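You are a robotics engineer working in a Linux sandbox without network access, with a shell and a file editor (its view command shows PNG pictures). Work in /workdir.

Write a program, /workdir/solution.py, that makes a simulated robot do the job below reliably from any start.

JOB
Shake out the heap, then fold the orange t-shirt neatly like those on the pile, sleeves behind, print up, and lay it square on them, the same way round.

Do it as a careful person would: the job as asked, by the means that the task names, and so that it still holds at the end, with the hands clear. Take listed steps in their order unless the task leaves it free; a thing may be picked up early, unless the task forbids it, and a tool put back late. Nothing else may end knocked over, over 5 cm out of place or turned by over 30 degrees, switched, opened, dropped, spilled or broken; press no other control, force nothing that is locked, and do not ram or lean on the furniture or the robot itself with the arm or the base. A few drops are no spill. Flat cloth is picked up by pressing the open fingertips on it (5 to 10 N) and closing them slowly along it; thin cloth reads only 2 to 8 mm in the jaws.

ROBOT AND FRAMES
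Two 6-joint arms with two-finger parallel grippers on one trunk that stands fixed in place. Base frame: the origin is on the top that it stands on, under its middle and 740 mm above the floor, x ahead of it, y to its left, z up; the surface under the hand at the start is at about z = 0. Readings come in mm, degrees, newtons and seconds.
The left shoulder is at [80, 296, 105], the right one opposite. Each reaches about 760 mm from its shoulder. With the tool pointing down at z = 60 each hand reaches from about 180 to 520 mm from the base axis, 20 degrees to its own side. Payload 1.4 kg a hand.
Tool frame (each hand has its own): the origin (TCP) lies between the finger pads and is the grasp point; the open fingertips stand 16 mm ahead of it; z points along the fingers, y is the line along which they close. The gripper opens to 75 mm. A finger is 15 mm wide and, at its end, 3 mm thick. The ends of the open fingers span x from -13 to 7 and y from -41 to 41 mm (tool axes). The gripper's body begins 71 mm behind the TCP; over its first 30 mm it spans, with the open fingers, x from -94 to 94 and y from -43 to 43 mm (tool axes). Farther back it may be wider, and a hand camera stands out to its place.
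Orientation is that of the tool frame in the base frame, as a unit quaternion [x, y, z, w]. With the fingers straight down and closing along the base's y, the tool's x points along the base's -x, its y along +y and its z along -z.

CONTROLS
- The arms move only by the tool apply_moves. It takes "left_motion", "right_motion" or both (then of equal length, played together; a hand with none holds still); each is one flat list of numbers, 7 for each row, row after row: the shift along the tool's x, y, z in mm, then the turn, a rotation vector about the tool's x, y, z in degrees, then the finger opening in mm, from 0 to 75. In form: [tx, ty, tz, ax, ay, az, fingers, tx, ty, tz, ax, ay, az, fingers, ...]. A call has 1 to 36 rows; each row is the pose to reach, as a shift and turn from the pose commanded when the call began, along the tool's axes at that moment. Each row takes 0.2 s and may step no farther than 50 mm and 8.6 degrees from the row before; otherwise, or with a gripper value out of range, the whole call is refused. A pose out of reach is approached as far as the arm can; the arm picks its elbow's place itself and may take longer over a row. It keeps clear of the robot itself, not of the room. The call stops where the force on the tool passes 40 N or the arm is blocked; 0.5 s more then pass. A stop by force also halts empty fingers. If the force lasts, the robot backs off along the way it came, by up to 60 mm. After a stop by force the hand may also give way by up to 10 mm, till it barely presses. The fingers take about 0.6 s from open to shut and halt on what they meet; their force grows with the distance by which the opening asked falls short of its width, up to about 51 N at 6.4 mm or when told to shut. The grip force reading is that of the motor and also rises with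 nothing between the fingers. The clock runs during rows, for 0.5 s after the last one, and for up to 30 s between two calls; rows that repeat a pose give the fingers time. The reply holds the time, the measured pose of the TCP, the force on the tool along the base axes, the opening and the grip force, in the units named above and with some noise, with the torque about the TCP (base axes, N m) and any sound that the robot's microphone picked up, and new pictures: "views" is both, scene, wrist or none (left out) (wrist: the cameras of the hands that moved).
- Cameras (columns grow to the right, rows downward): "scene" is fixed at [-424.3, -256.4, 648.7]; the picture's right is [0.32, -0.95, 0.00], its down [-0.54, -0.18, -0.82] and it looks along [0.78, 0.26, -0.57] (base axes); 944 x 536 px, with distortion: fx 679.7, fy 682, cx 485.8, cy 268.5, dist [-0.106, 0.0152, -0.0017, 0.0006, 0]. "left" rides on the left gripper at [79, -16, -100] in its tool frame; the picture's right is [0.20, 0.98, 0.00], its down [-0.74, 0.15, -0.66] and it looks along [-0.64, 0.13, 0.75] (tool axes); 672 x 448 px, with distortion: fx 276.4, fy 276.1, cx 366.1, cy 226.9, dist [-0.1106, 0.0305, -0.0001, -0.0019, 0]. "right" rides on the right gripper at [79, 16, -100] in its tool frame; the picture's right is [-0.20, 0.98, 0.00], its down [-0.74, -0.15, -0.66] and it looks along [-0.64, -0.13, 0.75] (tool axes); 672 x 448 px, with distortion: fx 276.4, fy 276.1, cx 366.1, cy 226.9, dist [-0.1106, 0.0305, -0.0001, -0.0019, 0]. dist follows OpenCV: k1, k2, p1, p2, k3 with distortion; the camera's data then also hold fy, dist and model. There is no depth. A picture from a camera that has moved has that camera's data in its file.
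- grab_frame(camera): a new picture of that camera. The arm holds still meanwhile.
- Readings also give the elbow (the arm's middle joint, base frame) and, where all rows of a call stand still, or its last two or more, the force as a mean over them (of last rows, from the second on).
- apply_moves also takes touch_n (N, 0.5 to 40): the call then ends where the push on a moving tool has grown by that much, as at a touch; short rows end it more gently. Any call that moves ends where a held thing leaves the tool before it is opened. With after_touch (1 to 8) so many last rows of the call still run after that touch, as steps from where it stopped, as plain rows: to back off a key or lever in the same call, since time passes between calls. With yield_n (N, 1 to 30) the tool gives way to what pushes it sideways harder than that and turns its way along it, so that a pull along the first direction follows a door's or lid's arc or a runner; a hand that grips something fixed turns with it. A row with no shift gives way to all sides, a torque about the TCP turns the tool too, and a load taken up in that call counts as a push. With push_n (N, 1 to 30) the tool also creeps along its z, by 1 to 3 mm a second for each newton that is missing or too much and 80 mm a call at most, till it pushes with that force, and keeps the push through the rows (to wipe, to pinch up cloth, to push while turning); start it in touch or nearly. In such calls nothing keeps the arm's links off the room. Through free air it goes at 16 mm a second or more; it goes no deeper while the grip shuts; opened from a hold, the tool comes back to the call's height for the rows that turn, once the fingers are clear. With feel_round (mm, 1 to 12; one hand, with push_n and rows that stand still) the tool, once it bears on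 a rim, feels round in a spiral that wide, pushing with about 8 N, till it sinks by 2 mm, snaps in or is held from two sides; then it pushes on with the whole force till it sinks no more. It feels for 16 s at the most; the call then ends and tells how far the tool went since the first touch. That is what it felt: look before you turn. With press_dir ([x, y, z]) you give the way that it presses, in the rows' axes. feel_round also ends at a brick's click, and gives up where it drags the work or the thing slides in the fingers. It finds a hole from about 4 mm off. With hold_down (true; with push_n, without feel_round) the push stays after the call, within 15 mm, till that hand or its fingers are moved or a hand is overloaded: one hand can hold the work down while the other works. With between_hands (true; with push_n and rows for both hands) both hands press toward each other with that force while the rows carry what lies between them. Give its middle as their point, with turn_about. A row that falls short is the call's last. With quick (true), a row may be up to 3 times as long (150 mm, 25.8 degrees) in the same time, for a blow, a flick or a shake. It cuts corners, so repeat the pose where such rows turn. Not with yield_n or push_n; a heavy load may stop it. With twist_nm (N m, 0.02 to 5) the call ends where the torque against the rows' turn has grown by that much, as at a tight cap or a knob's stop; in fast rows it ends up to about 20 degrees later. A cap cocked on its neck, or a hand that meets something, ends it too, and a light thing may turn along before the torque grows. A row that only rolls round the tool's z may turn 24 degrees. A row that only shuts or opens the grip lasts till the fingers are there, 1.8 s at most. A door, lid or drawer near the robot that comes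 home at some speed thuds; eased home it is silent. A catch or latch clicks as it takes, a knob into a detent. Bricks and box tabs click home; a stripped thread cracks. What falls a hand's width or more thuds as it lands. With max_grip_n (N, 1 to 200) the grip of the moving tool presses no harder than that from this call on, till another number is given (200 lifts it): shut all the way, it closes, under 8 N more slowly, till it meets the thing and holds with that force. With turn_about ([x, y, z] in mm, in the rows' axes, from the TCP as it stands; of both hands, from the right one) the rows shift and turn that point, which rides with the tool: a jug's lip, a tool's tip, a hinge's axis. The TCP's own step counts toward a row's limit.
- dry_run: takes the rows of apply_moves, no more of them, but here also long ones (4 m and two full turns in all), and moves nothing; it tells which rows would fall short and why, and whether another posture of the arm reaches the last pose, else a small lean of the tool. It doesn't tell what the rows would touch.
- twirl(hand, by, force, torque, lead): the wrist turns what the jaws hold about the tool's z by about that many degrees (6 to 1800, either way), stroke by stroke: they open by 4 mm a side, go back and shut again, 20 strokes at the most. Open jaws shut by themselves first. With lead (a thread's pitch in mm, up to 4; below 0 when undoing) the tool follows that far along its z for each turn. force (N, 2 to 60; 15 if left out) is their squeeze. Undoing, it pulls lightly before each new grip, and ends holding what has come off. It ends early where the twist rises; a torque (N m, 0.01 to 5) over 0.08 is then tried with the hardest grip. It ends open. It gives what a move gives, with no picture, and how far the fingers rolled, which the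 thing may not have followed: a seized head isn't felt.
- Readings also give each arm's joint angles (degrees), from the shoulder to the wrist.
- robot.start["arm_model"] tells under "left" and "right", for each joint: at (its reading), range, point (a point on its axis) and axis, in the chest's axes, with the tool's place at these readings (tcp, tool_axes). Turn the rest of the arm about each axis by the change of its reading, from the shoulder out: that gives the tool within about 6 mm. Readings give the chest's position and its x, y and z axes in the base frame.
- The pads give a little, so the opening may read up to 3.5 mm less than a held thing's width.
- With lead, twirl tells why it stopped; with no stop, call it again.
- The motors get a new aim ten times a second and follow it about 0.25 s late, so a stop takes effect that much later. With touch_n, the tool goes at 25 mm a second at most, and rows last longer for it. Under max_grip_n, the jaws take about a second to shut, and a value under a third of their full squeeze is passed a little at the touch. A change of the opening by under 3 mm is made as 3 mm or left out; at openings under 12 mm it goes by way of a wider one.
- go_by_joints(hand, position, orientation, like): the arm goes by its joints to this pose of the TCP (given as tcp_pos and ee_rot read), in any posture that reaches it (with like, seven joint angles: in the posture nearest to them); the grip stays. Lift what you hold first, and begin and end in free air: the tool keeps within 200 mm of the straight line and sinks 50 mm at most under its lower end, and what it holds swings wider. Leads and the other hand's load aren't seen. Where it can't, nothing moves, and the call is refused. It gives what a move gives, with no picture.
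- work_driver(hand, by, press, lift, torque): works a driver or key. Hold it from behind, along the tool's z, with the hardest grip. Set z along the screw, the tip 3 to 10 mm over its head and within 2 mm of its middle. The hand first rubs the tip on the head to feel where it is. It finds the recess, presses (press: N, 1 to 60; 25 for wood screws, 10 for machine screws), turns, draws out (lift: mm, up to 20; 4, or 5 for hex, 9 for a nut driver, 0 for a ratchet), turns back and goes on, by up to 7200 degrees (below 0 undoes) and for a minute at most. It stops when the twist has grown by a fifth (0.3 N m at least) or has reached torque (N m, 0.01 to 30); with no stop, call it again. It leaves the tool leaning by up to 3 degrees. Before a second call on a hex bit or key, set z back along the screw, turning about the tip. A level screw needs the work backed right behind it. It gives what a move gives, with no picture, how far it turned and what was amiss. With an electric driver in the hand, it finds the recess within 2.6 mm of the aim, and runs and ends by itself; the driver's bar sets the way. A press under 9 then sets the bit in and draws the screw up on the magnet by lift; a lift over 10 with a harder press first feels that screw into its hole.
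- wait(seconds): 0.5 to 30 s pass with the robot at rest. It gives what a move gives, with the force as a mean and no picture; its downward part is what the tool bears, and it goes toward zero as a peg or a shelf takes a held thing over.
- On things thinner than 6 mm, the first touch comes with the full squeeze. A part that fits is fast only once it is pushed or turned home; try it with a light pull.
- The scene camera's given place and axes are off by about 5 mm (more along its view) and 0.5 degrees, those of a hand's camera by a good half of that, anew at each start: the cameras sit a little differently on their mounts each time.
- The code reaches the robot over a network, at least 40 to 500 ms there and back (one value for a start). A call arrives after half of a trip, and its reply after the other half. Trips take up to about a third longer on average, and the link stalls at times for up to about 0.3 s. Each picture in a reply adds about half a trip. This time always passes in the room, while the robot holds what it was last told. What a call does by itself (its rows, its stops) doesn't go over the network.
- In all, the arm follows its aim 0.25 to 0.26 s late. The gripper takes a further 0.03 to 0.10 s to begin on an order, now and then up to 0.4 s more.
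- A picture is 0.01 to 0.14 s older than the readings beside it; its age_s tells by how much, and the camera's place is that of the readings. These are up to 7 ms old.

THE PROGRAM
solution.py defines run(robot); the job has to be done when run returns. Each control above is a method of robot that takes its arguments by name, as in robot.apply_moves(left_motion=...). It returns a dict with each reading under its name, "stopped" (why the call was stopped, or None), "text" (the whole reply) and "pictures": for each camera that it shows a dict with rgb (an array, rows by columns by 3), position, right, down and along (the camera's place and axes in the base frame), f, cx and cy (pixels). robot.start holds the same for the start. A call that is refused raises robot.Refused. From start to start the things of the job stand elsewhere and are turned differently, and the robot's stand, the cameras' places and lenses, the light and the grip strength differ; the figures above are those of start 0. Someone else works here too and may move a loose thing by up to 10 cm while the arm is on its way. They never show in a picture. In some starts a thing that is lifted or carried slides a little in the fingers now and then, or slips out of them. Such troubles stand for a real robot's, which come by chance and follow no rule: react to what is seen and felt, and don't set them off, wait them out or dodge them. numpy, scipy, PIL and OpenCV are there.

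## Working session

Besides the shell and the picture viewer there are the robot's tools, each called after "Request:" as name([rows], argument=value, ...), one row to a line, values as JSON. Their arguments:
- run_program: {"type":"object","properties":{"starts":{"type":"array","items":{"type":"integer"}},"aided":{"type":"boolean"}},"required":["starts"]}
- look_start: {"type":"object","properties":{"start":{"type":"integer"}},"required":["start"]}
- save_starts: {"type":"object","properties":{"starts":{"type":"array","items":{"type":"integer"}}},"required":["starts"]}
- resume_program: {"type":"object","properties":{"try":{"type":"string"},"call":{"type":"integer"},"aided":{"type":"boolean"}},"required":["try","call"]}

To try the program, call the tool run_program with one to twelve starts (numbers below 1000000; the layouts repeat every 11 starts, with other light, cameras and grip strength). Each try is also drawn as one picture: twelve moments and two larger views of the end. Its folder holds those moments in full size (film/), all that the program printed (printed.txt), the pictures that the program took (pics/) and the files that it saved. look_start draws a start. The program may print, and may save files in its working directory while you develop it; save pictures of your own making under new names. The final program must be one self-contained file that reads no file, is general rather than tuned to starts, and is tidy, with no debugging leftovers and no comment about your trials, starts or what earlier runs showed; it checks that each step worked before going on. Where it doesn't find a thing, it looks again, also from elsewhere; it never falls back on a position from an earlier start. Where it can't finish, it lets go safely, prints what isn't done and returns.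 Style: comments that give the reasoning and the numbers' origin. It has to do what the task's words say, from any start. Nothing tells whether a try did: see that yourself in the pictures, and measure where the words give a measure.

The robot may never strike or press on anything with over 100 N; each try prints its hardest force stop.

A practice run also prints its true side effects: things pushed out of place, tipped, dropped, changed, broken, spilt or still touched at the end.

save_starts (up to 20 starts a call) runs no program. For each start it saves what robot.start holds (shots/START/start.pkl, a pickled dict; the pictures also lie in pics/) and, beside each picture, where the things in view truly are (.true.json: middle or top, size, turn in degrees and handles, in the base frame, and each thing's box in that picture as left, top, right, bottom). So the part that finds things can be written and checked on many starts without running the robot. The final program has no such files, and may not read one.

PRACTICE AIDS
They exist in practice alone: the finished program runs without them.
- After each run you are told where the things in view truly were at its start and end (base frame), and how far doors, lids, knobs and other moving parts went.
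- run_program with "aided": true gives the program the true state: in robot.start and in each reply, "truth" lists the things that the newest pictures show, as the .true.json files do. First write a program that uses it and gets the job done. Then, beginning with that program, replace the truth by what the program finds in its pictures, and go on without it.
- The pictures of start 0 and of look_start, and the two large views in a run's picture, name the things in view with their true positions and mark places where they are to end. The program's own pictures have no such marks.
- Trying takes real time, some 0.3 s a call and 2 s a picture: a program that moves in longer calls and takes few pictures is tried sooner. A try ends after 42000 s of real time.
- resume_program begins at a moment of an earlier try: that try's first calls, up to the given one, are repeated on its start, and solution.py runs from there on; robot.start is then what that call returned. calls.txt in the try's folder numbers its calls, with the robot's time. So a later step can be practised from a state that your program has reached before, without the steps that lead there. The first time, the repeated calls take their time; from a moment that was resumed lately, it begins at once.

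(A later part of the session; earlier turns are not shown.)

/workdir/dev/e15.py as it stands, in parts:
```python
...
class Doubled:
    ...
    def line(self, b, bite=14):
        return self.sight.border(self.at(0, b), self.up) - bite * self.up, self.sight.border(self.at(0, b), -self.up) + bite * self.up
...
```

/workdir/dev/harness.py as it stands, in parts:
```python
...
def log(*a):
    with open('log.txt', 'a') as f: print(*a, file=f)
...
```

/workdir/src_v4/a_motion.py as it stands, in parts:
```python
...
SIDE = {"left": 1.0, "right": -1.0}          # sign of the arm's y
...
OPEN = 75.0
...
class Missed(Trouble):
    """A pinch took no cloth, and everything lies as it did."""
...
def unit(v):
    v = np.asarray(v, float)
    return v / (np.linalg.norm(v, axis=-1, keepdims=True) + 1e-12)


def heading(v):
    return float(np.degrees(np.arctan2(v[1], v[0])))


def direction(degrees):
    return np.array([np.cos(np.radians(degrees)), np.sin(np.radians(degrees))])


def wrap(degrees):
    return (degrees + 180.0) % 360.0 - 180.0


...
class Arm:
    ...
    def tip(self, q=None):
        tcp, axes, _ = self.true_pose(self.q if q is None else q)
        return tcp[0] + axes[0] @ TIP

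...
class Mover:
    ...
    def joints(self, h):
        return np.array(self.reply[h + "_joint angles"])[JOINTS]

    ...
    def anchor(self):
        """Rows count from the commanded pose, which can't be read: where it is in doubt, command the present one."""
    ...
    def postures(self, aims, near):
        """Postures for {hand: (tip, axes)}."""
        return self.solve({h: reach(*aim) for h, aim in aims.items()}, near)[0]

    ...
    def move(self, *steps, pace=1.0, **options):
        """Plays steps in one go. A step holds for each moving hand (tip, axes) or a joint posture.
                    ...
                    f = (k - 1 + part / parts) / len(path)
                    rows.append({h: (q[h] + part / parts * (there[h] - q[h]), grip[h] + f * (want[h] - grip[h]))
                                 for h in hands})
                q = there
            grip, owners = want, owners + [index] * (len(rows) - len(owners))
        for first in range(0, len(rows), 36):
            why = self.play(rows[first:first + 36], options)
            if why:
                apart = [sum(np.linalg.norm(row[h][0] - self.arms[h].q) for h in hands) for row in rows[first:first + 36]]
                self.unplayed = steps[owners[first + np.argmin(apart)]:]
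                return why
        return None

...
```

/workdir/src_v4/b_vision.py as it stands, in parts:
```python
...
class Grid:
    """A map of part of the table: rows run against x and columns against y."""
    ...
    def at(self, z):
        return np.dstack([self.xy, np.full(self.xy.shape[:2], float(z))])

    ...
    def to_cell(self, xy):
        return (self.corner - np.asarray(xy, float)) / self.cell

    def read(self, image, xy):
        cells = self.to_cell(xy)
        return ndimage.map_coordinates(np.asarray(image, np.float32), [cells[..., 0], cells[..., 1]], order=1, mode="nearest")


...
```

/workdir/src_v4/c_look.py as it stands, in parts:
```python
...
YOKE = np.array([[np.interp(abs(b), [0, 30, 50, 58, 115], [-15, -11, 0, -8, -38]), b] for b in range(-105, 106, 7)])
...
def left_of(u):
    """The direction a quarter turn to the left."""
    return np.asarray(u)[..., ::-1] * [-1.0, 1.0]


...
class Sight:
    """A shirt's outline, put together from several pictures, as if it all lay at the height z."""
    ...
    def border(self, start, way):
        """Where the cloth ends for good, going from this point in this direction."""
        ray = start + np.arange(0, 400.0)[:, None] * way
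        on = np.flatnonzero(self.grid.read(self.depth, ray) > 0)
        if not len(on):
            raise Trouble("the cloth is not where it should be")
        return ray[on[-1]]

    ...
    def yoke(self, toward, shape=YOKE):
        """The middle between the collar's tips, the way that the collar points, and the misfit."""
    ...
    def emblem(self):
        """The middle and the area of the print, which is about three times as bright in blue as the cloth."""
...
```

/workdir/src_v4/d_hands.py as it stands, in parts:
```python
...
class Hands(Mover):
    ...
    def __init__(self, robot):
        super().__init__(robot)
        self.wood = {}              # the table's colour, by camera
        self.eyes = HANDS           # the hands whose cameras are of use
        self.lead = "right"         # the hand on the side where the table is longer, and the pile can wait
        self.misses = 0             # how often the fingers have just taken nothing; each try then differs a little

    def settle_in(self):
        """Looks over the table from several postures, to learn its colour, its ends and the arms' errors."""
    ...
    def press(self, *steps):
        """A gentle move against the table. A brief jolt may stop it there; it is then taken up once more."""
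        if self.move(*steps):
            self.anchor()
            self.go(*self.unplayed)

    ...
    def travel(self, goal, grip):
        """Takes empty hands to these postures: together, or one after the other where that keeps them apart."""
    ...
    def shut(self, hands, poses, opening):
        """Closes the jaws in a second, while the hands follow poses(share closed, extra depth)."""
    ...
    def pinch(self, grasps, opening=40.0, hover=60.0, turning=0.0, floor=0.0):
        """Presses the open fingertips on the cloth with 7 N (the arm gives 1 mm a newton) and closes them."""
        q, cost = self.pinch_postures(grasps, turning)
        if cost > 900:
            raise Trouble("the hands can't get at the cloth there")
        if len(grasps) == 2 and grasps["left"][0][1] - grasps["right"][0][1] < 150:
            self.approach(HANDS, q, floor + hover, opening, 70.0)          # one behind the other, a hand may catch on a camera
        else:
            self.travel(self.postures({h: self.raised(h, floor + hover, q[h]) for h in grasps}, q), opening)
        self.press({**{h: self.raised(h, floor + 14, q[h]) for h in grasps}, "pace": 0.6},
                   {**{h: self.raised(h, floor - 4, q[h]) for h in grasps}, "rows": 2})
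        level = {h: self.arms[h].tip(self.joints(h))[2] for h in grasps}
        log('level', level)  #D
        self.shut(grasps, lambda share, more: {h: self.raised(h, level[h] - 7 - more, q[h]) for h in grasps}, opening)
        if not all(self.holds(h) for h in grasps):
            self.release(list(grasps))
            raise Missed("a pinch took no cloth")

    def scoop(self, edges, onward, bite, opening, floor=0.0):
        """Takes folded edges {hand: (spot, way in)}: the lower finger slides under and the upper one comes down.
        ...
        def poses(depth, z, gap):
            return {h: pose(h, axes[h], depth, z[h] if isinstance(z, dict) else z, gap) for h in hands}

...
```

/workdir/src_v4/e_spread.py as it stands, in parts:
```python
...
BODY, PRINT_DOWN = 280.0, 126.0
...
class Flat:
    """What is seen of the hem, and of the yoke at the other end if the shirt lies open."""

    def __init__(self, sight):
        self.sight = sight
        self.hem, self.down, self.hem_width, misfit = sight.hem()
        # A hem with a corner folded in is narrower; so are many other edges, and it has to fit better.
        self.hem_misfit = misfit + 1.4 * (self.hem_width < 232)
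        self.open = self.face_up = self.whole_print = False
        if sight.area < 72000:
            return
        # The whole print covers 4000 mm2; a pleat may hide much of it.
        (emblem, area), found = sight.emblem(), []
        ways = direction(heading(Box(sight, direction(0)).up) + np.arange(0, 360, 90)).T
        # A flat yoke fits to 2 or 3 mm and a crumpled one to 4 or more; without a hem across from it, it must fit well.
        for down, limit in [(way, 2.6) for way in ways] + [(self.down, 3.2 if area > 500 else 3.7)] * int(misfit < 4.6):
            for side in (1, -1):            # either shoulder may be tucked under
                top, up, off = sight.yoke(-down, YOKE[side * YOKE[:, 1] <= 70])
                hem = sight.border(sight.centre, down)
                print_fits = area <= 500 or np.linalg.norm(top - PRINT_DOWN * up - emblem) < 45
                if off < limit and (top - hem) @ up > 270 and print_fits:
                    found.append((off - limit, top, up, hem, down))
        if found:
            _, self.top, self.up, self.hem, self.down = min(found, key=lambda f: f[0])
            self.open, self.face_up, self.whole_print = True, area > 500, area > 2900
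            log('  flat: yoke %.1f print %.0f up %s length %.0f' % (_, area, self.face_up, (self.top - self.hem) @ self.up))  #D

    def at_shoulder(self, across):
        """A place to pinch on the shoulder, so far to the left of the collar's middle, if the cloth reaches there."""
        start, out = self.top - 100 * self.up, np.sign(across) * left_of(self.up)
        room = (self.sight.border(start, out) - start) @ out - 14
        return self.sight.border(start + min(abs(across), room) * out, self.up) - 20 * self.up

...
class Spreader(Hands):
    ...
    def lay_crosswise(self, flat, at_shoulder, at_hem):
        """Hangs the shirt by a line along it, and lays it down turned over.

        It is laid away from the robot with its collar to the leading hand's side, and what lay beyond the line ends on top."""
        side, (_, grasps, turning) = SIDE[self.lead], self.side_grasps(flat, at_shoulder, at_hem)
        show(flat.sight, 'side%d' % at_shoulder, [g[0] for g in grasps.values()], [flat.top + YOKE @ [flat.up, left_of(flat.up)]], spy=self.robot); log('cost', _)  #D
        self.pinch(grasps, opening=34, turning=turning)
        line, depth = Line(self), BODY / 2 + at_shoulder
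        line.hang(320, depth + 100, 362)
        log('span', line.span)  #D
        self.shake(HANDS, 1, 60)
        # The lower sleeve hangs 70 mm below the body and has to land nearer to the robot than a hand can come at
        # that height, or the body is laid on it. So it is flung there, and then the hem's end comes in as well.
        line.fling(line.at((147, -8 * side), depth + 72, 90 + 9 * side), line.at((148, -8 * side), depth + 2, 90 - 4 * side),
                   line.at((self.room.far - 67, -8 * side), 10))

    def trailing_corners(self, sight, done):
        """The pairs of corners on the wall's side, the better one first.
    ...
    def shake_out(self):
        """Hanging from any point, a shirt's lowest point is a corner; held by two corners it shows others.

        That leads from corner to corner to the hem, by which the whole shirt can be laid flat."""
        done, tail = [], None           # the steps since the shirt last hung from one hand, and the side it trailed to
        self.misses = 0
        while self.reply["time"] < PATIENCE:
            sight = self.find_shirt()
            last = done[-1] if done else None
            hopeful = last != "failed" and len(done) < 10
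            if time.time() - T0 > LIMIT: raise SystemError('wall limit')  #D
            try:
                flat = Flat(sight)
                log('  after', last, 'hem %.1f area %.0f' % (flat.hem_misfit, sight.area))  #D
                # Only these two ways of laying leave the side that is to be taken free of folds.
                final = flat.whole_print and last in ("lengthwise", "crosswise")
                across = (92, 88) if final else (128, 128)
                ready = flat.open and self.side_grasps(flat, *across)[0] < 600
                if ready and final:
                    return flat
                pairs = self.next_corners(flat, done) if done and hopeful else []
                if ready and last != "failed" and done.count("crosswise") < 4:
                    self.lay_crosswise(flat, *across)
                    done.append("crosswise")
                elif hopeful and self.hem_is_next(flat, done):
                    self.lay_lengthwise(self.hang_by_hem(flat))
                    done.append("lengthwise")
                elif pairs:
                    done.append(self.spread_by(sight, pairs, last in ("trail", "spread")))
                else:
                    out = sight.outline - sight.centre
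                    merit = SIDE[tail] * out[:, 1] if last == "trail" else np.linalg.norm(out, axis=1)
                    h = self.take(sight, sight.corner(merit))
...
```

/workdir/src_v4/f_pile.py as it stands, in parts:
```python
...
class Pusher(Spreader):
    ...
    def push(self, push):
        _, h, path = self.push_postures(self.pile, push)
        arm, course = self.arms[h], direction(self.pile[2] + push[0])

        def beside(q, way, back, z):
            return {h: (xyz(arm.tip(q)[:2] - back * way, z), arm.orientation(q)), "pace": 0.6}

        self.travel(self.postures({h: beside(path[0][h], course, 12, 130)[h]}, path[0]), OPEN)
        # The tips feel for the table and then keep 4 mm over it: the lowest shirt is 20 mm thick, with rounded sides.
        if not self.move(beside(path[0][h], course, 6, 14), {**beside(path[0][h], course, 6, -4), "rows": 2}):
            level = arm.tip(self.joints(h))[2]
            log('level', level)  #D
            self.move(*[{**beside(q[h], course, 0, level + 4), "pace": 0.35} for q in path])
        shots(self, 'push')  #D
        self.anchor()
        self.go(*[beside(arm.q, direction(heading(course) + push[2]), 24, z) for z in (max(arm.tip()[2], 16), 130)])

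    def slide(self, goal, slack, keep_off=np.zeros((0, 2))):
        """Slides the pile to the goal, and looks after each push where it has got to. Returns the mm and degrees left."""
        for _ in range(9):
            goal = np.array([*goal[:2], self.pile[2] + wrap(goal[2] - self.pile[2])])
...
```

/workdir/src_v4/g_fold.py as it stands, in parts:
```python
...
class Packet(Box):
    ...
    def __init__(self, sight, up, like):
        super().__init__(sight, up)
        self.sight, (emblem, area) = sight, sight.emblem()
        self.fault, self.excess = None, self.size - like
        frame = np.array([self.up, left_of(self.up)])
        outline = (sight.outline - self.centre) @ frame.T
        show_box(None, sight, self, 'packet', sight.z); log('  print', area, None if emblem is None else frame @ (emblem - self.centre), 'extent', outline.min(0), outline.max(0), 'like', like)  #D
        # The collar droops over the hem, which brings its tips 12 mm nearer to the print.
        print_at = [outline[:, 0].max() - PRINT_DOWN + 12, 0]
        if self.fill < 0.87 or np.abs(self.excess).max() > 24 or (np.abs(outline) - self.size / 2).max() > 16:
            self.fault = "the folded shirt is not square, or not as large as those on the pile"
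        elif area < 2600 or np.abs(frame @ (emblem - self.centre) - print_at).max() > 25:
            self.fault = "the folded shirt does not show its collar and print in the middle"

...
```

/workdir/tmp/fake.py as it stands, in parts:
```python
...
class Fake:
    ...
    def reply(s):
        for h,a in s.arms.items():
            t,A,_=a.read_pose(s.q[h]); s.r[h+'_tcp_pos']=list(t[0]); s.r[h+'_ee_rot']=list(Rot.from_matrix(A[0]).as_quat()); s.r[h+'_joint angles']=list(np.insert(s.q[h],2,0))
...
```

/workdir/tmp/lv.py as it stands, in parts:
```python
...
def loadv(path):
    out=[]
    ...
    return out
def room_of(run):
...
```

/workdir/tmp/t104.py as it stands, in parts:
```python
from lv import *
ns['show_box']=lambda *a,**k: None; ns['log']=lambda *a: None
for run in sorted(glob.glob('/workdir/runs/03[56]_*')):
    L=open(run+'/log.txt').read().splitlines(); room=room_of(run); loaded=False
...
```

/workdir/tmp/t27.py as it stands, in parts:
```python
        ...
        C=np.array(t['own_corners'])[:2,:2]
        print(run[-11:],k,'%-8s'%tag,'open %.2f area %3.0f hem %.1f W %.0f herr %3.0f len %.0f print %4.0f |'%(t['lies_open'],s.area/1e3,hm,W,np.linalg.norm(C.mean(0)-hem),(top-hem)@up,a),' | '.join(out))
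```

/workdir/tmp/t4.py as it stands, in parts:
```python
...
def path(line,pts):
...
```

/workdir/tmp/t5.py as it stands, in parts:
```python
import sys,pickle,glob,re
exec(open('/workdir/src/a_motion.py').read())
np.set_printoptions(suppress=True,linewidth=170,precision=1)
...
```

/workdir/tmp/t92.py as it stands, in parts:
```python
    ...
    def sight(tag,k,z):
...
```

```bash
cd /workdir/runs; sed -n 178,196p 036_start78/log.txt | cut -c1-260;  sed -n 309,329p 036_start78/log.txt | cut -c1-260; awk '/view 18 strip/,/view 20 packet/' 036_start89/log.txt | cut -c1-200; grep -c "out of reach" 036_*/log.txt; grep "out of reach" 036_*/log.txt | cut -c1-220; sed -n 170,174p 036_start78/calls.txt | cut -c1-600; cat ../tmp/fake.py | head -80
```

```text
  view 14 strip call 167 area 57564 unseen 0
  plan [155, 137, 136, 126, 123, 169, 164]
  half (45, 35) 169
  view 15 half call 167 area 57564 unseen 0
#168 apply 20 rows t=408.5 wall=4973  | l [425. 172.  86.] F[ 0.  0. -0.] o37.0 g0 | r [210. 153.  85.] F[-0. -1. -1.] o38.0 g0
#169 apply 6 rows t=410.3 wall=4977  | l [385. 178.  66.] F[-0. -1. -1.] o37.0 g0 | r [254. 154.  63.] F[-0. -0.  0.] o38.0 g0
#170 apply 4 rows t=411.7 wall=4993  | l [393. 176.  16.] F[-1.  2.  4.] o37.3 g0 | r [254. 154.  21.] F[-3. -4. 10.] o38.0 g0
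level {'left': np.float64(8.15996795249043), 'right': np.float64(17.9883505300129)}
#171 apply 8 rows t=414.0 wall=5036  | l [388. 162.  18.] F[0. 1. 2.] o3.0 g12 | r [268. 151.  20.] F[0. 1. 2.] o4.3 g13
#172 apply 35 rows t=421.0 wall=5181  | l [ 364. -198.   38.] F[-1.  3. -1.] o2.6 g11 | r [ 242. -210.   22.] F[-0.  1.  1.] o4.3 g13 right hand out of reach, approached as far as the arm can
#173 go_by 0 rows t=421.8 wall=5199 
#174 go_by 0 rows t=422.6 wall=5216 
#175 apply 20 rows t=426.5 wall=5327  | l [ 373. -218.   32.] F[-4.  5.  1.] o2.6 g11 | r [ 241. -211.   21.] F[ 0. -1.  1.] o4.0 g13 right hand out of reach, approached as far as the arm can
#176 go_by 0 rows t=427.3 wall=5352 
#177 go_by 0 rows t=428.1 wall=5374 
#178 apply 36 rows t=435.0 wall=5598  | l [ 366. -198.   32.] F[-2.  2.  0.] o2.6 g11 | r [ 238. -209.   15.] F[ 1. -1. 11.] o4.3 g12 right hand out of reach, approached as far as the arm can
REDO <run_path>.Trouble: a move was cut short: out of reach
#179 go_by 0 rows t=435.8 wall=5620 
#180 go_by 0 rows t=436.6 wall=5641 
  view 24 strip call 275 area 58720 unseen 0
  plan [125, 115, 117, 104, 104, 155, 628]
  half (45, 35) 628
  plan [131, 104, 109, 102, 102, 149, 677]
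  half (30, 35) 677
  plan [126, 130, 124, 105, 120, 171, 214]
  half (60, 35) 214
  plan [111, 137, 138, 128, 126, 147, 195]
  half (45, 15) 195
  view 25 half call 275 area 58720 unseen 0
#276 apply 20 rows t=676.8 wall=9337  | l [417. 174.  91.] F[1. 0. 1.] o37.6 g0 | r [202. 142.  91.] F[-0. -1.  0.] o37.6 g0
#277 apply 4 rows t=678.2 wall=9340  | l [375. 175.  70.] F[-1.  1. -1.] o37.6 g0 | r [245. 144.  64.] F[-0. -2. -1.] o37.6 g0
#278 apply 4 rows t=679.6 wall=9387  | l [382. 173.  18.] F[-3.  0.  4.] o37.6 g0 | r [246. 147.  21.] F[-2. -2. 10.] o37.3 g0
level {'left': np.float64(7.251925770207089), 'right': np.float64(17.1450376546072)}
#279 apply 8 rows t=682.0 wall=9488  | l [381. 156.  19.] F[-0.  2.  4.] o4.0 g9 | r [259. 142.  21.] F[2. 1. 2.] o4.0 g17
#280 apply 24 rows t=687.6 wall=9661  | l [ 364. -199.   37.] F[-1.  3. -0.] o4.0 g10 | r [ 249. -212.   25.] F[ 0. -0. -1.] o4.0 g17
#282 apply 9 rows t=690.2 wall=9729  | l [ 363. -233.   90.] F[ 0. -1.  0.] o23.8 g0 | r [ 246. -245.   87.] F[-0.  2. -1.] o23.8 g0
#283 apply 25 rows t=696.1 wall=9741  | l [262. 127. 316.] F[0. 1. 0.] o74.9 g0 | r [ 261. -129.  316.] F[1. 0. 2.] o74.9 g0
#284 wait 0 rows t=697.1 wall=9742 
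packet [ 315. -142.] -90 [186.7 172.4] 0.93 
  view 26 packet call 286 area 30060 unseen 0
  view 18 strip call 223 area 58820 unseen 0
  plan [139, 124, 123, 113, 107, 183, 666]
  half (45, 35) 666
  plan [149, 118, 111, 124, 107, 154, 803]
  half (30, 35) 803
  plan [138, 141, 130, 126, 110, 181, 192]
  half (60, 35) 192
  view 19 half call 223 area 58820 unseen 0
#224 apply 21 rows t=525.7 wall=7053  | l [423. 167.  86.] F[-0.  1.  0.] o39.6 g0 | r [201. 138.  87.] F[ 1. -1.  1.] o38.4 g0
#225 apply 7 rows t=527.7 wall=7059  | l [383. 172.  68.] F[-2.  0. -0.] o39.6 g0 | r [244. 142.  63.] F[-2. -2. -0.] o38.4 g0
#226 apply 4 rows t=529.1 wall=7089  | l [390. 169.  17.] F[0. 0. 4.] o39.6 g1 | r [244. 143.  20.] F[-2. -3. 10.] o38.4 g0
level {'left': np.float64(9.627956521613351), 'right': np.float64(16.90950880510902)}
#227 apply 8 rows t=531.5 wall=7233  | l [384. 154.  18.] F[-1.  0.  1.] o3.8 g9 | r [263. 142.  19.] F[0. 2. 2.] o3.0 g22
#228 apply 35 rows t=539.3 wall=7539  | l [ 372. -205.   38.] F[-3.  5. -1.] o3.7 g9 | r [ 252. -226.   25.] F[1. 1. 1.] o2.8 g21
#230 apply 9 rows t=541.9 wall=7612  | l [ 370. -240.  102.] F[-1.  2.  2.] o24.4 g0 | r [ 246. -257.   90.] F[-1.  2. -1.] o24.5 g0
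#231 apply 22 rows t=547.4 wall=7625  | l [260. 127. 314.] F[1. 0. 2.] o75.0 g0 | r [ 261. -129.  315.] F[-0.  0. -1.] o72.5 g0
#232 wait 0 rows t=548.4 wall=7627 
packet [ 313.1 -155.6] -88 [193.9 167.7] 0.95 
  view 20 packet call 234 area 30728 unseen 0
036_start72/log.txt:1
036_start73/log.txt:0
036_start74/log.txt:0
036_start75/log.txt:1
036_start76/log.txt:0
036_start77/log.txt:0
036_start78/log.txt:4
036_start79/log.txt:0
036_start80/log.txt:0
036_start81/log.txt:1
036_start82/log.txt:2
036_start89/log.txt:0
036_start72/log.txt:#97 apply 15 rows t=222.5 wall=3432  | l [173. 174. 312.] F[-1. -3. -0.] o3.9 g21 | r [ 199. -154.  334.] F[-1.  1.  1.] o1.8 g60 right hand out of reach, approached as far as the arm can
036_start75/log.txt:#162 apply 17 rows t=355.8 wall=5196  | l [133. 166. 276.] F[ 0. -3. -1.] o2.3 g56 | r [ 132. -144.  318.] F[ 2.  1. -2.] o2.0 g46 right hand out of reach, approached as far as the arm can
036_start78/log.txt:#172 apply 35 rows t=421.0 wall=5181  | l [ 364. -198.   38.] F[-1.  3. -1.] o2.6 g11 | r [ 242. -210.   22.] F[-0.  1.  1.] o4.3 g13 right hand out of reach, approached as far as the arm can
036_start78/log.txt:#175 apply 20 rows t=426.5 wall=5327  | l [ 373. -218.   32.] F[-4.  5.  1.] o2.6 g11 | r [ 241. -211.   21.] F[ 0. -1.  1.] o4.0 g13 right hand out of reach, approached as far as the arm can
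036_start78/log.txt:#178 apply 36 rows t=435.0 wall=5598  | l [ 366. -198.   32.] F[-2.  2.  0.] o2.6 g11 | r [ 238. -209.   15.] F[ 1. -1. 11.] o4.3 g12 right hand out of reach, approached as far as the arm can
036_start78/log.txt:REDO <run_path>.Trouble: a move was cut short: out of reach
036_start81/log.txt:#121 apply 16 rows t=325.4 wall=5531  | l [172. 167. 348.] F[-0. -2.  1.] o2.4 g58 | r [ 153. -151.  362.] F[0. 1. 0.] o3.1 g58 right hand out of reach, approached as far as the arm can
036_start82/log.txt:#137 apply 16 rows t=302.4 wall=4004  | l [129. -21.  91.] F[ 0. -2.  0.] o33.9 g0 | r [ 308. -245.  103.] F[-1. -0.  0.] o33.9 g0 left hand out of reach, approached as far as the arm can
036_start82/log.txt:#140 apply 1 rows t=304.9 wall=4010  | l [129. -22.  91.] F[ 0. -1. -0.] o33.9 g0 | r [ 308. -245.  102.] F[ 0. -0. -1.] o33.9 g0 left hand out of reach, approached as far as the arm can
170 411.7 s apply_moves
171 414.0 s apply_moves
172 421.0 s apply_moves
173 421.8 s go_by_joints
174 422.6 s go_by_joints
# a kinematic stand-in for the robot, to catch programming errors and to look at planned paths
import pickle,numpy as np
from scipy.spatial.transform import Rotation as Rot
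class Fake:
    class Refused(Exception): pass
    def __init__(s,ns,st=0):
        s.ns=ns; s.start=pickle.load(open(f'/workdir/shots/{st}/start.pkl','rb')); s.r=dict(s.start); s.r.pop('truth',None)
        s.arms={h:ns['Arm'](h,s.start,ns['Room']()) for h in ns['HANDS']}; s.q={h:a.zero.copy() for h,a in s.arms.items()}
        s.cmd={h:a.commanded for h,a in s.arms.items()}; s.t=0; s.worst=(1e9,)
    def ik(s,h,p,R):
        a=s.arms[h]; q=s.q[h].copy(); probe=np.vstack([np.zeros(6),.02*np.eye(6)])
        for _ in range(30):
            t,A,_=a.read_pose(q+probe); m=np.hstack([t-p,3*s.ns['turn_between'](R,A)])
            if np.abs(m[0]).max()<.05: break
            J=(m[1:]-m[0])/.02; d=np.linalg.solve(J@J.T+.01*np.eye(6),-J@m[0]); q=np.clip(q+d*min(1,15/np.abs(d).max()),a.limits[:,0]-2,a.limits[:,1]+2)
        if np.abs(m[0]).max()>3: print('  IK miss',h,m[0].round(1),q.round())
        s.q[h]=q
    def reply(s):
        for h,a in s.arms.items():
            t,A,_=a.read_pose(s.q[h]); s.r[h+'_tcp_pos']=list(t[0]); s.r[h+'_ee_rot']=list(Rot.from_matrix(A[0]).as_quat()); s.r[h+'_joint angles']=list(np.insert(s.q[h],2,0))
        s.r['stopped']=None; s.r['text']=''; s.r['time']=s.t; return dict(s.r)
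    def go_by_joints(s,**k): return s.reply()
    def grab_frame(s,camera): return s.reply()
    def wait(s,seconds): return s.reply()
    def apply_moves(s,**k):
        T={h:np.reshape(k[h+'_motion'],(-1,7)) for h in s.arms if h+'_motion' in k}; n=len(next(iter(T.values()))); base=dict(s.cmd); lim=3 if k.get('quick') else 1
        for i in range(n):
            for h,t in T.items():
                p=base[h][0]+base[h][1]@t[i,:3]; R=base[h][1]@s.ns['turn'](t[i,3:6])
                if np.linalg.norm(p-s.cmd[h][0])>50*lim or np.linalg.norm(s.ns['turn_between'](s.cmd[h][1],R))>8.6*lim or not 0<=t[i,6]<=75: raise s.Refused('row %d %s'%(i,t[i]))
                s.cmd[h]=(p,R); s.ik(h,p,R); s.r[h+'_opening']=max(t[i,6],3)
            for h in T:
                a=s.arms[h]; a.room=s.room if hasattr(s,'room') else a.room; o=s.arms[s.ns['OTHER'][h]].balls(s.q[s.ns['OTHER'][h]])[None,:,:3]
                c=a.crowding(s.q[h][None],a.true_pose(s.q[h])[2],a.read_pose(s.q[h])[2],o)[0]
                if c.max()>6: print('  crowd',h,'row',i,'of',n,round(c.max()),'idx',c.argmax(),a.tip(s.q[h]).round())
        s.t+=.2*n+.5; return s.reply()
```

```bash
cd /workdir/tmp; cat > t105.py <<'E'
from lv import *
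ns['show_box']=lambda *a,**k: None; ns['log']=lambda *a: None
tiles=[]
for run in sorted(glob.glob('/workdir/runs/03[56]_*')):
    fs=sorted(glob.glob(run+'/v*.jpg')); room=room_of(run); side=1 if room.left>-room.right else -1
    for i,f in enumerate(fs[1:],1):
        if 'side128' in fs[i-1] or ('strip' in fs[i-1] and 'side' in fs[i-2] and 'fold1' not in f):
            s=Sight(loadv(f[:f.rindex('_')]+'.pkl'),room); fl=Flat(s)
            up=direction(90*side); offs=[s.yoke(up,YOKE[sg*YOKE[:,1]<=70]) for sg in (1,-1)]+[s.yoke(up,YOKE[np.abs(YOKE[:,1])<=63])]
            e,a=s.emblem()
            print(run[-11:],f[f.rindex('/')+1:-4].ljust(12),'open' if fl.open else '----','area %.0f hem %.1f w%.0f %4.0f'%(s.area/1000,fl.hem_misfit,fl.hem_width,heading(fl.down) if fl.down is not None else 0),'yoke',np.round([o[2] for o in offs],1),'len %.0f'%np.ptp(s.outline[:,1]),'print',a)
            if not fl.open or 'side' not in f:
                im=cv2.imread(f)
                for o,c in zip(offs,((255,0,0),(0,0,255),(255,255,0))):
                    cv2.polylines(im,[np.int32(Grid((0,470),(-330,330),1.0).to_cell(o[0]+YOKE@[o[1],left_of(o[1])])[:,::-1])],False,c,1)
                cv2.putText(im,run[-11:]+f[f.rindex('/'):-4],(4,24),0,.8,(0,255,255),2); tiles.append(cv2.resize(im[:420,60:620],(392,294),interpolation=cv2.INTER_AREA))
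while len(tiles)%5: tiles.append(tiles[0]*0)
cv2.imwrite('m.jpg',np.vstack([np.hstack(tiles[i:i+5]) for i in range(0,len(tiles),5)]))
E
python3 t105.py
```

```text
035_start61 v08_side96   open area 91 hem 7.2 w200   77 yoke [1.4 1.2 1.4] len 382 print 3680.0
035_start62 v12_spread   ---- area 77 hem 6.3 w231  110 yoke [3.8 5.2 3. ] len 356 print 0.0
035_start63 v13_side95   open area 106 hem 2.1 w282   86 yoke [2.3 2.  2.1] len 406 print 3836.0
035_start64 v07_side95   open area 100 hem 1.9 w267   96 yoke [1.3 1.4 1.4] len 396 print 3704.0
035_start65 v19_side128  open area 92 hem 2.5 w281  100 yoke [2.4 2.4 2.3] len 388 print 0.0
035_start66 v08_side96   open area 102 hem 2.2 w282   92 yoke [2.8 2.6 2.4] len 388 print 3720.0
035_start68 v06_side95   open area 103 hem 2.0 w266   92 yoke [1.9 1.6 1.7] len 394 print 3776.0
035_start69 v11_side96   open area 91 hem 3.2 w270   90 yoke [2.8 2.1 2.3] len 352 print 1156.0
035_start70 v08_side128  open area 91 hem 2.8 w287   -2 yoke [4.8 5.6 3.5] len 346 print 0.0
035_start70 v09_side128  open area 91 hem 3.0 w285   -2 yoke [4.5 5.6 3.4] len 344 print 0.0
035_start70 v10_side96   open area 101 hem 3.3 w267   88 yoke [1.5 1.2 1.1] len 404 print 3844.0
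035_start70 v12_side128  open area 92 hem 2.6 w271   98 yoke [2.2 3.5 2.1] len 394 print 0.0
035_start70 v13_hem      ---- area 80 hem 3.2 w235   92 yoke [2.5 3.  2.7] len 360 print 2548.0
036_start72 v07_side91   open area 82 hem 5.8 w281   89 yoke [1.8 1.5 1.5] len 368 print 3532.0
036_start72 v09_side128  open area 75 hem 4.8 w186   72 yoke [1.6 3.2 1.1] len 398 print 0.0
036_start72 v10_side91   open area 97 hem 3.2 w245   86 yoke [3.  2.3 1.2] len 390 print 3828.0
036_start73 v13_side128  open area 75 hem 4.1 w229   96 yoke [2.4 3.1 3.1] len 328 print 0.0
036_start73 v14_side128  open area 96 hem 2.1 w242   88 yoke [1.7 1.9 1.5] len 396 print 0.0
036_start73 v15_side92   open area 97 hem 2.0 w258   92 yoke [2.6 2.8 2.6] len 382 print 3940.0
036_start74 v13_take     ---- area 91 hem 2.8 w260  100 yoke [4.4 4.7 4.1] len 386 print 0.0
036_start74 v17_side128  open area 87 hem 5.6 w221   84 yoke [4.6 5.  4.7] len 360 print 0.0
036_start74 v18_hem      ---- area 76 hem 2.5 w234  110 yoke [4.  3.6 3.8] len 406 print 1212.0
036_start74 v20_hem      ---- area 73 hem 4.3 w277 -100 yoke [4.  2.8 3.1] len 332 print 3416.0
036_start75 v08_side91   open area 109 hem 4.9 w288   90 yoke [2.3 2.3 1.8] len 384 print 4264.0
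036_start75 v10_side128  open area 93 hem 2.0 w269   96 yoke [1.7 3.8 1.8] len 382 print 0.0
036_start75 v11_hem      ---- area 83 hem 3.7 w238  104 yoke [3.5 3.5 2.9] len 384 print 3600.0
036_start75 v13_hem      ---- area 88 hem 3.3 w280   96 yoke [4.2 5.1 5. ] len 376 print 2072.0
036_start75 v17_side128  open area 105 hem 2.0 w282   88 yoke [2.4 2.1 2.2] len 390 print 0.0
036_start75 v18_side91   open area 94 hem 2.7 w238   84 yoke [1.8 2.3 1.7] len 392 print 4132.0
036_start76 v12_take     ---- area 76 hem 3.0 w254  108 yoke [3.7 5.5 4. ] len 412 print 0.0
036_start76 v21_side93   open area 97 hem 2.9 w261   94 yoke [1.7 1.3 1.3] len 390 print 3924.0
036_start77 v11_side128  open area 90 hem 2.3 w289   -4 yoke [5.1 4.9 3.9] len 348 print 0.0
036_start77 v12_side91   open area 101 hem 2.5 w268   92 yoke [3.3 2.7 2.7] len 388 print 3968.0
036_start77 v25_side91   open area 104 hem 2.5 w287   94 yoke [1.9 1.4 1.5] len 394 print 4072.0
036_start79 v07_hem      ---- area 108 hem 1.8 w286   86 yoke [3.5 3.5 3.5] len 402 print 4092.0
036_start80 v09_side92   open area 101 hem 2.6 w262   92 yoke [1.9 1.4 1.1] len 396 print 3808.0
036_start81 v10_hem      ---- area 74 hem 3.2 w195  108 yoke [4.  4.8 4.7] len 412 print 0.0
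036_start81 v13_hem      ---- area 84 hem 2.4 w268  104 yoke [4.4 4.6 4.3] len 382 print 0.0
036_start82 v06_side91   open area 87 hem 3.9 w210   88 yoke [1.6 1.7 1.6] len 386 print 3968.0
036_start82 v08_take     ---- area 77 hem 5.4 w278 -132 yoke [3.4 3.9 3.1] len 402 print 0.0
036_start82 v12_hem      ---- area 94 hem 2.5 w290   88 yoke [4.5 4.7 3.1] len 346 print 0.0
036_start82 v15_side91   open area 99 hem 2.6 w276  100 yoke [1.4 1.2 1.3] len 390 print 3908.0
```

View /workdir/tmp/m.jpg

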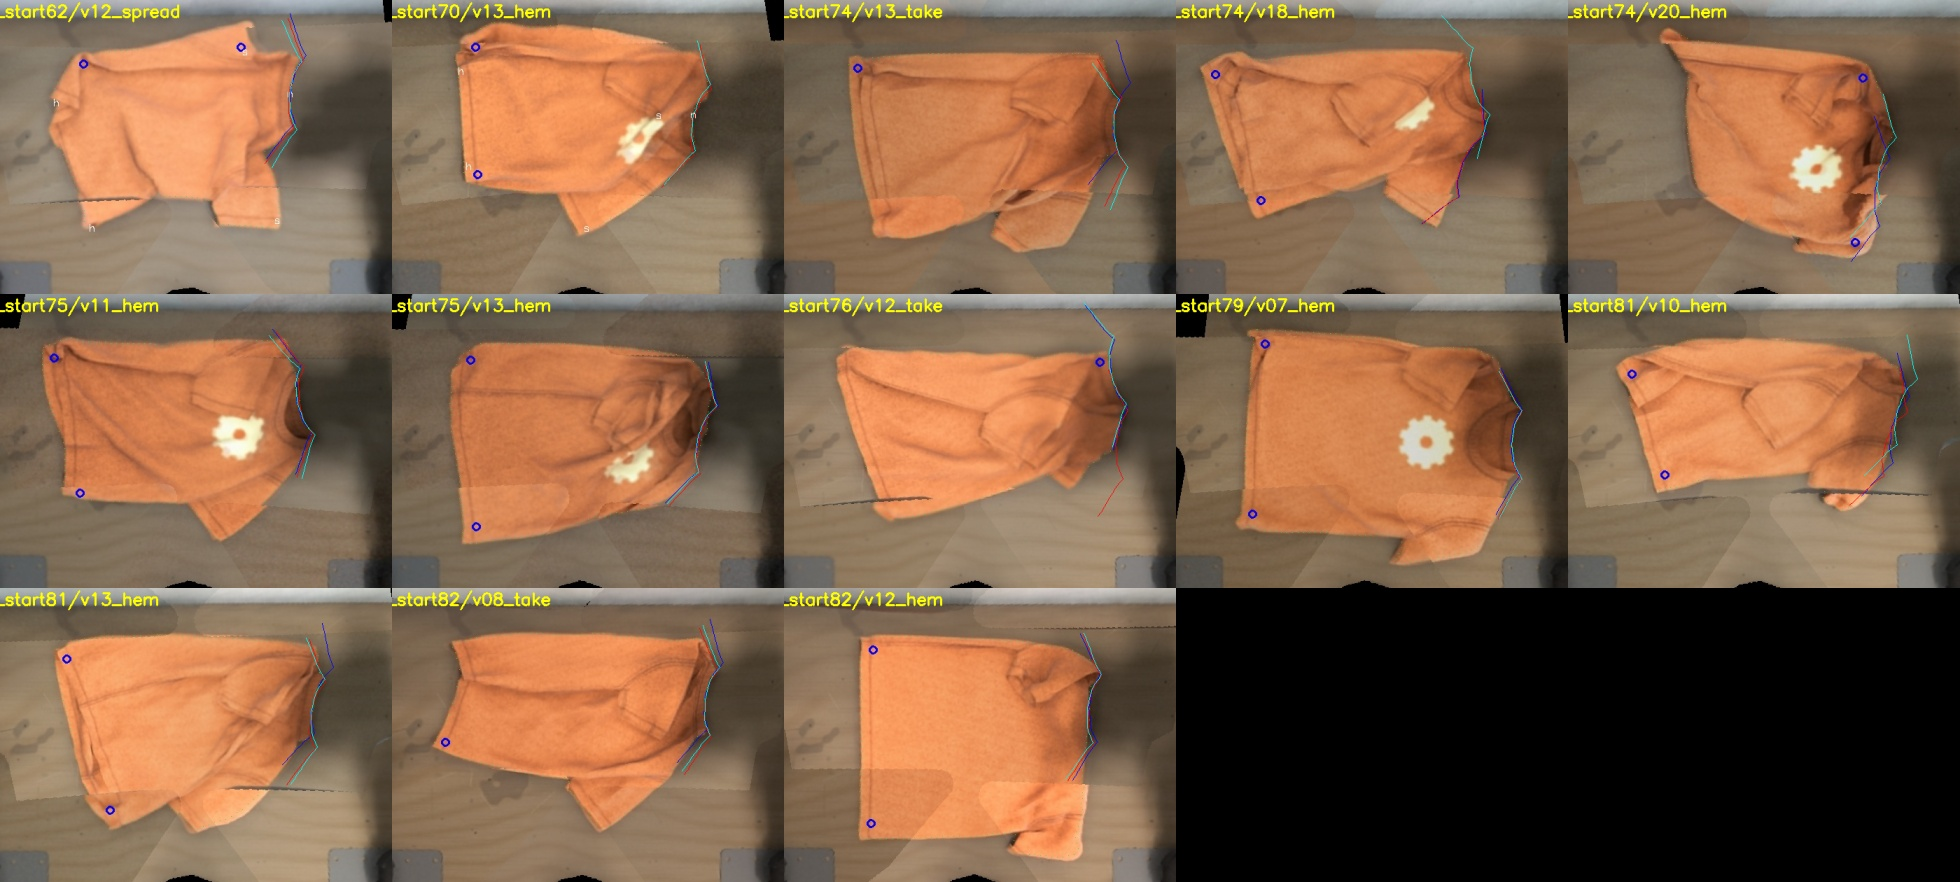

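```bash
cd /workdir/tmp; cat > t106.py <<'E'
from lv import *
ns['show_box']=lambda *a,**k: None; ns['log']=lambda *a: None
tiles=[]
for run in sorted(glob.glob('/workdir/runs/03[56]_*')):
    L=open(run+'/log.txt').read(); room=room_of(run); side=1 if room.left>-room.right else -1
    for m in re.finditer(r'view (\d+) side(9\d)(.*?)span (\d+).*?strip half (\d+) length (\d+)[^\[]*(\[.*?\])',L,re.S):
        if 'view' in m.group(3): continue
        s=Sight(loadv(run+'/v%02d.pkl'%int(m.group(1))),room); fl=Flat(s)
        if not fl.open: print(run,'not open'); continue
        a=int(m.group(2))+.5; g=fl.at_shoulder(side*a); t,u,mis=s.yoke(fl.up,YOKE[np.abs(YOKE[:,1])<=63]); e,ar=s.emblem()
        ax=unit(t-e) if ar>2900 else u
        print(run[-11:],m.group(1),'ask',a,'dist %.0f'%np.linalg.norm(g+20*fl.up-fl.top),'across by narrow %.0f'%abs((g-t)@left_of(u)),'by print %.0f'%abs((g-t)@left_of(ax)),'down %.0f'%((t-g)@ax),'tilt %.0f'%wrap(heading(fl.up)-heading(ax)),'up %.0f'%heading(fl.up),'hem %.1f w%.0f'%(fl.hem_misfit,fl.hem_width),'span',m.group(4),'-> half',m.group(5),m.group(7))
E
python3 t106.py
```

```text
035_start60 7 ask 96.5 dist 101 across by narrow 147 by print 114 down 102 tilt -21 up -169 hem 3.5 w286 span 311 -> half 92 [217. 253. 285. 229. 234. 226.]
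035_start61 8 ask 96.5 dist 101 across by narrow 96 by print 89 down 62 tilt -7 up -102 hem 7.2 w200 span 309 -> half 79 [191. 231. 260. 229. 243. 219.]
035_start63 13 ask 95.5 dist 97 across by narrow 97 by print 92 down 49 tilt -8 up -100 hem 2.1 w282 span 347 -> half 77 [223. 261. 276. 215. 222. 215.]
035_start64 7 ask 95.5 dist 100 across by narrow 97 by print 91 down 56 tilt -5 up -86 hem 1.9 w267 span 346 -> half 90 [223. 266. 290. 225. 222. 219.]
035_start65 17 ask 96.5 dist 98 across by narrow 97 by print 99 down 32 tilt 4 up -178 hem 2.8 w282 span 321 -> half 98 [252. 261. 259. 239. 275. 235.]
035_start66 8 ask 96.5 dist 100 across by narrow 98 by print 91 down 56 tilt -6 up -89 hem 2.2 w282 span 346 -> half 90 [225. 277. 285. 229. 237. 233.]
035_start68 6 ask 95.5 dist 100 across by narrow 100 by print 93 down 60 tilt -6 up -89 hem 2.0 w266 span 341 -> half 84 [219. 270. 287. 223. 226. 224.]
035_start69 11 ask 96.5 dist 99 across by narrow 97 by print 97 down 38 tilt 1 up -106 hem 3.2 w270 span 324 -> half 85 [193. 238. 283. 215. 225. 229.]
035_start69 23 ask 96.5 dist 100 across by narrow 97 by print 95 down 51 tilt -2 up -176 hem 3.0 w276 span 335 -> half 92 [232. 266. 289. 228. 230. 231.]
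035_start70 10 ask 96.5 dist 100 across by narrow 97 by print 90 down 57 tilt -7 up -96 hem 3.3 w267 span 344 -> half 88 [231. 272. 267. 231. 248. 265.]
035_start71 7 ask 96.5 dist 100 across by narrow 98 by print 98 down 45 tilt 1 up -176 hem 2.5 w291 span 320 -> half 97 [236. 292. 304. 232. 232. 219.]
036_start72 7 ask 91.5 dist 95 across by narrow 92 by print 86 down 52 tilt -5 up -93 hem 5.8 w281 span 299 -> half 89 [207. 250. 247. 194. 180. 160.]
036_start72 10 ask 91.5 dist 92 across by narrow 89 by print 85 down 38 tilt -8 up -101 hem 3.2 w245 span 328 -> half 86 [231. 270. 280. 219. 221. 220.]
036_start73 15 ask 92.5 dist 96 across by narrow 94 by print 86 down 59 tilt -8 up -88 hem 2.0 w258 span 343 -> half 84 [209. 246. 274. 222. 222. 221.]
036_start75 8 ask 91.5 dist 93 across by narrow 86 by print 88 down 31 tilt 2 up -99 hem 4.9 w288 span 344 -> half 70 [243. 277. 276. 243. 264. 272.]
036_start75 18 ask 91.5 dist 95 across by narrow 91 by print 85 down 57 tilt -7 up -99 hem 2.7 w238 span 322 -> half 88 [216. 266. 282. 230. 234. 234.]
036_start76 21 ask 93.5 dist 96 across by narrow 94 by print 88 down 54 tilt -8 up -89 hem 2.9 w261 span 330 -> half 81 [223. 262. 278. 223. 230. 235.]
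036_start77 12 ask 91.5 dist 95 across by narrow 95 by print 92 down 49 tilt -2 up -88 hem 2.5 w268 span 344 -> half 89 [241. 266. 269. 226. 231. 233.]
036_start77 25 ask 91.5 dist 94 across by narrow 91 by print 89 down 48 tilt -3 up -83 hem 2.5 w287 span 345 -> half 83 [226. 282. 284. 220. 220. 214.]
036_start78 11 ask 91.5 dist 92 across by narrow 87 by print 86 down 32 tilt 1 up -160 hem 3.0 w267 span 341 -> half 76 [240. 269. 274. 216. 225. 219.]
036_start78 21 ask 91.5 dist 92 across by narrow 92 by print 89 down 45 tilt 8 up -171 hem 2.1 w285 span 339 -> half 74 [231. 264. 281. 221. 223. 210.]
036_start79 8 ask 93.5 dist 97 across by narrow 203 by print 114 down 194 tilt -57 up -177 hem 2.5 w283 span 328 -> half 92 [243. 288. 285. 234. 225. 231.]
036_start80 9 ask 92.5 dist 95 across by narrow 92 by print 89 down 48 tilt -5 up -92 hem 2.6 w262 span 345 -> half 68 [238. 274. 267. 224. 230. 229.]
036_start81 11 ask 92.5 dist 100 across by narrow 92 by print 104 down 37 tilt 12 up 180 hem 3.9 w247 span 332 -> half 104 [188. 231. 258. 248. 265. 216.]
036_start82 6 ask 91.5 dist 95 across by narrow 94 by print 85 down 61 tilt -9 up -100 hem 3.9 w210 span 316 -> half 87 [190. 228. 261. 227. 192. 179.]
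036_start82 15 ask 91.5 dist 95 across by narrow 92 by print 87 down 54 tilt -6 up -87 hem 2.6 w276 span 322 -> half 79 [232. 275. 274. 220. 225. 227.]
036_start89 15 ask 92.5 dist 96 across by narrow 97 by print 93 down 51 tilt 4 up -178 hem 2.5 w280 span 322 -> half 71 [229. 258. 277. 213. 218. 210.]
```

```bash
cd /workdir; cp -r src src_v5; python3 - <<'E'
import re
def sub(path, old, new):
    s=open(path).read(); assert s.count(old)==1,(path,old,s.count(old)); open(path,'w').write(s.replace(old,new))
A,D,E,F,G,H=['src/%s.py'%n for n in ('a_motion','d_hands','e_spread','f_pile','g_fold','h_job')]

# out of reach, but there all the same
sub(A,'''            if why:
                apart = [sum(''','''            if why == "out of reach" and first + 36 >= len(rows) and all(
                    np.linalg.norm(self.arms[h].tip() - self.arms[h].tip(q[h])) < 15 for h in hands):
                self.anchor()           # a row fell short on the way, but the hands have arrived
            elif why:
                apart = [sum(''')

# scoop
sub(D,'''        log('level', level)  #D
        try:
            self.press({**poses(bite - 6, {h: level[h] - 4 + self.misses for h in hands}, opening), "rows": 4})
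            self.shut(hands, lambda share, more: poses(bite - 6 * (1 - share), {h: level[h] - 3 - more for h in hands},
                                                       opening * (1 - share)), opening)
''','''        # Pushed on like a chisel, the finger digs in unless it barely bears; near its base an arm is as stiff as 2 N a mm.
        low = {h: max(level[h] - 4, floor - 3 + self.reply[h + "_ft_force"][2] / 2) + self.misses for h in hands}
        log('level', level, low)  #D
        try:
            self.press(poses(-12, low, opening), {**poses(bite - 6, {h: low[h] + 1 for h in hands}, opening), "rows": 4})
            self.shut(hands, lambda share, more: poses(bite - 6 * (1 - share), {h: low[h] + 1.5 - more for h in hands},
                                                       opening * (1 - share)), opening)
''')

# flat
sub(E,'''    """What is seen of the hem, and of the yoke at the other end if the shirt lies open."""

    def __init__(self, sight):
''','''    """What is seen of the hem, and of the yoke at the other end if the shirt lies open.

    Where the collar's way is `known` from how the shirt was laid, less is asked of the yoke."""

    def __init__(self, sight, known=None):
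''')
sub(E,'''        self.open = self.face_up = self.whole_print = False
''','''        self.open = self.face_up = self.tidy = False
''')
sub(E,'''        for down, limit in [(way, 2.6) for way in ways] + [(self.down, 3.2 if area > 500 else 3.7)] * int(misfit < 4.6):
            for side in (1, -1):            # either shoulder may be tucked under
                top, up, off = sight.yoke(-down, YOKE[side * YOKE[:, 1] <= 70])
                hem = sight.border(sight.centre, down)
                print_fits = area <= 500 or np.linalg.norm(top - PRINT_DOWN * up - emblem) < 45
                if off < limit and (top - hem) @ up > 270 and print_fits:
                    found.append((off - limit, top, up, hem, down))
        if found:
            _, self.top, self.up, self.hem, self.down = min(found, key=lambda f: f[0])
            self.open, self.face_up, self.whole_print = True, area > 500, area > 2900
''','''        trials = [(way, 2.6) for way in ways] + [(self.down, 3.2 if area > 500 else 3.7)] * int(misfit < 4.6)
        if known is not None and sight.area > 76500:
            trials.append((self.down if misfit < 4.6 and self.down @ known < -0.9 else -known, 4.8))
        for down, limit in trials:
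            for side in (1, -1):            # either shoulder may be tucked under
                top, up, off = sight.yoke(-down, YOKE[side * YOKE[:, 1] <= 70])
                hem = sight.border(sight.centre, down)
                print_fits = area <= 500 or np.linalg.norm(top - PRINT_DOWN * up - emblem) < 45 + 25 * (area < 2900)
                if off < limit and (top - hem) @ up > 270 and print_fits and abs((top - sight.centre) @ left_of(down)) < 85:
                    found.append((off - limit, off, top, up, hem, down))
        if found:
            _, off, self.top, self.up, self.hem, self.down = min(found, key=lambda f: f[0])
            self.open, self.face_up = True, area > 500
            self.tidy = area > 2900 and off < 3.7 and self.hem_misfit < 4.3
''')
sub(E,'''        done, tail = [], None           # the steps since the shirt last hung from one hand, and the side it trailed to
        self.misses = 0
''','''        done, tail = [], None           # the steps since the last new beginning, and the side that the shirt trailed to
        self.misses = 0
''')
sub(E,'''                flat = Flat(sight)
''','''                flat = Flat(sight, direction(90 * SIDE[self.lead]) if self.crosswise else None)
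''')
sub(E,'''flat.whole_print and last in''','''flat.tidy and last in''')
sub(E,'''done.count("crosswise") < 4:
                    self.lay_crosswise(flat, *across)
                    done.append("crosswise")
''','''done.count("crosswise") < 6:
                    self.lay_crosswise(flat, *across)
                    done = ["crosswise"] * (done.count("crosswise") + 1)
''')
sub(E,'''                   line.at((self.room.far - 67, -8 * side), 10))
''','''                   line.at((self.room.far - 67, -8 * side), 10))
        self.crosswise = True
''')
sub(D,'''        self.misses = 0             # how often the fingers have just taken nothing; each try then differs a little
''','''        self.misses = 0             # how often the fingers have just taken nothing; each try then differs a little
        self.crosswise = False      # whether the shirt is as it was laid down, with its collar to the leading hand's side
''')
sub(D,'''            raise Missed("a pinch took no cloth")
''','''            raise Missed("a pinch took no cloth")
        self.crosswise = False
''')

# push guard
sub(F,'''        self.travel(self.postures({h: beside(path[0][h], course, 12, 130)[h]}, path[0]), OPEN)
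        # The tips feel for the table and then keep 4 mm over it: the lowest shirt is 20 mm thick, with rounded sides.
        if not self.move(beside(path[0][h], course, 6, 14), {**beside(path[0][h], course, 6, -4), "rows": 2}):
            level = arm.tip(self.joints(h))[2]
            log('level', level)  #D
            self.move(*[{**beside(q[h], course, 0, level + 4), "pace": 0.35} for q in path])
''','''        self.travel(self.postures({h: beside(path[0][h], course, 12, 130)[h]}, path[0]), OPEN)
        # The tips feel for the table and then keep 4 mm over it: the lowest shirt is 20 mm thick, with rounded sides.
        # Should they come down on its edge, they try farther back.
        for back in (6, 30):
            stopped = self.move(*[beside(path[0][h], course, back, z) for z in (40, 14)],
                                {**beside(path[0][h], course, back, -4), "rows": 2})
            level = arm.tip(self.joints(h))[2]
            log('level', level)  #D
            if not stopped and level < 12:
                self.move(*[{**beside(q[h], course, 0, level + 4), "pace": 0.35} for q in path])
                break
            self.anchor()
''')

# packet
sub(G,'''        self.sight, (emblem, area) = sight, sight.emblem()
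        self.fault, self.excess = None, self.size - like
''','''        self.sight, (self.emblem, area) = sight, sight.emblem()
        self.fault, self.excess, emblem = None, self.size - like, self.emblem
''')
E
grep -h "^level [0-9-]" runs/03[56]_*/log.txt | awk '{printf "%.0f ", $2}'; echo
```

```text
1 1 5 -0 7 1 2 -0 4 2 9 6 4 2 5 3 1 -1 1 6 1 4 2 2 0 -0 -1 3 1 2 2 2 3 2 4 2 1 3 4 2 6 2 1 10 2 2 10 8 8 8 6 6 3 15 7 4 2 3 7 4 5 6 4 3 4 0 1 -1 4 0 7 2 4 2 
```

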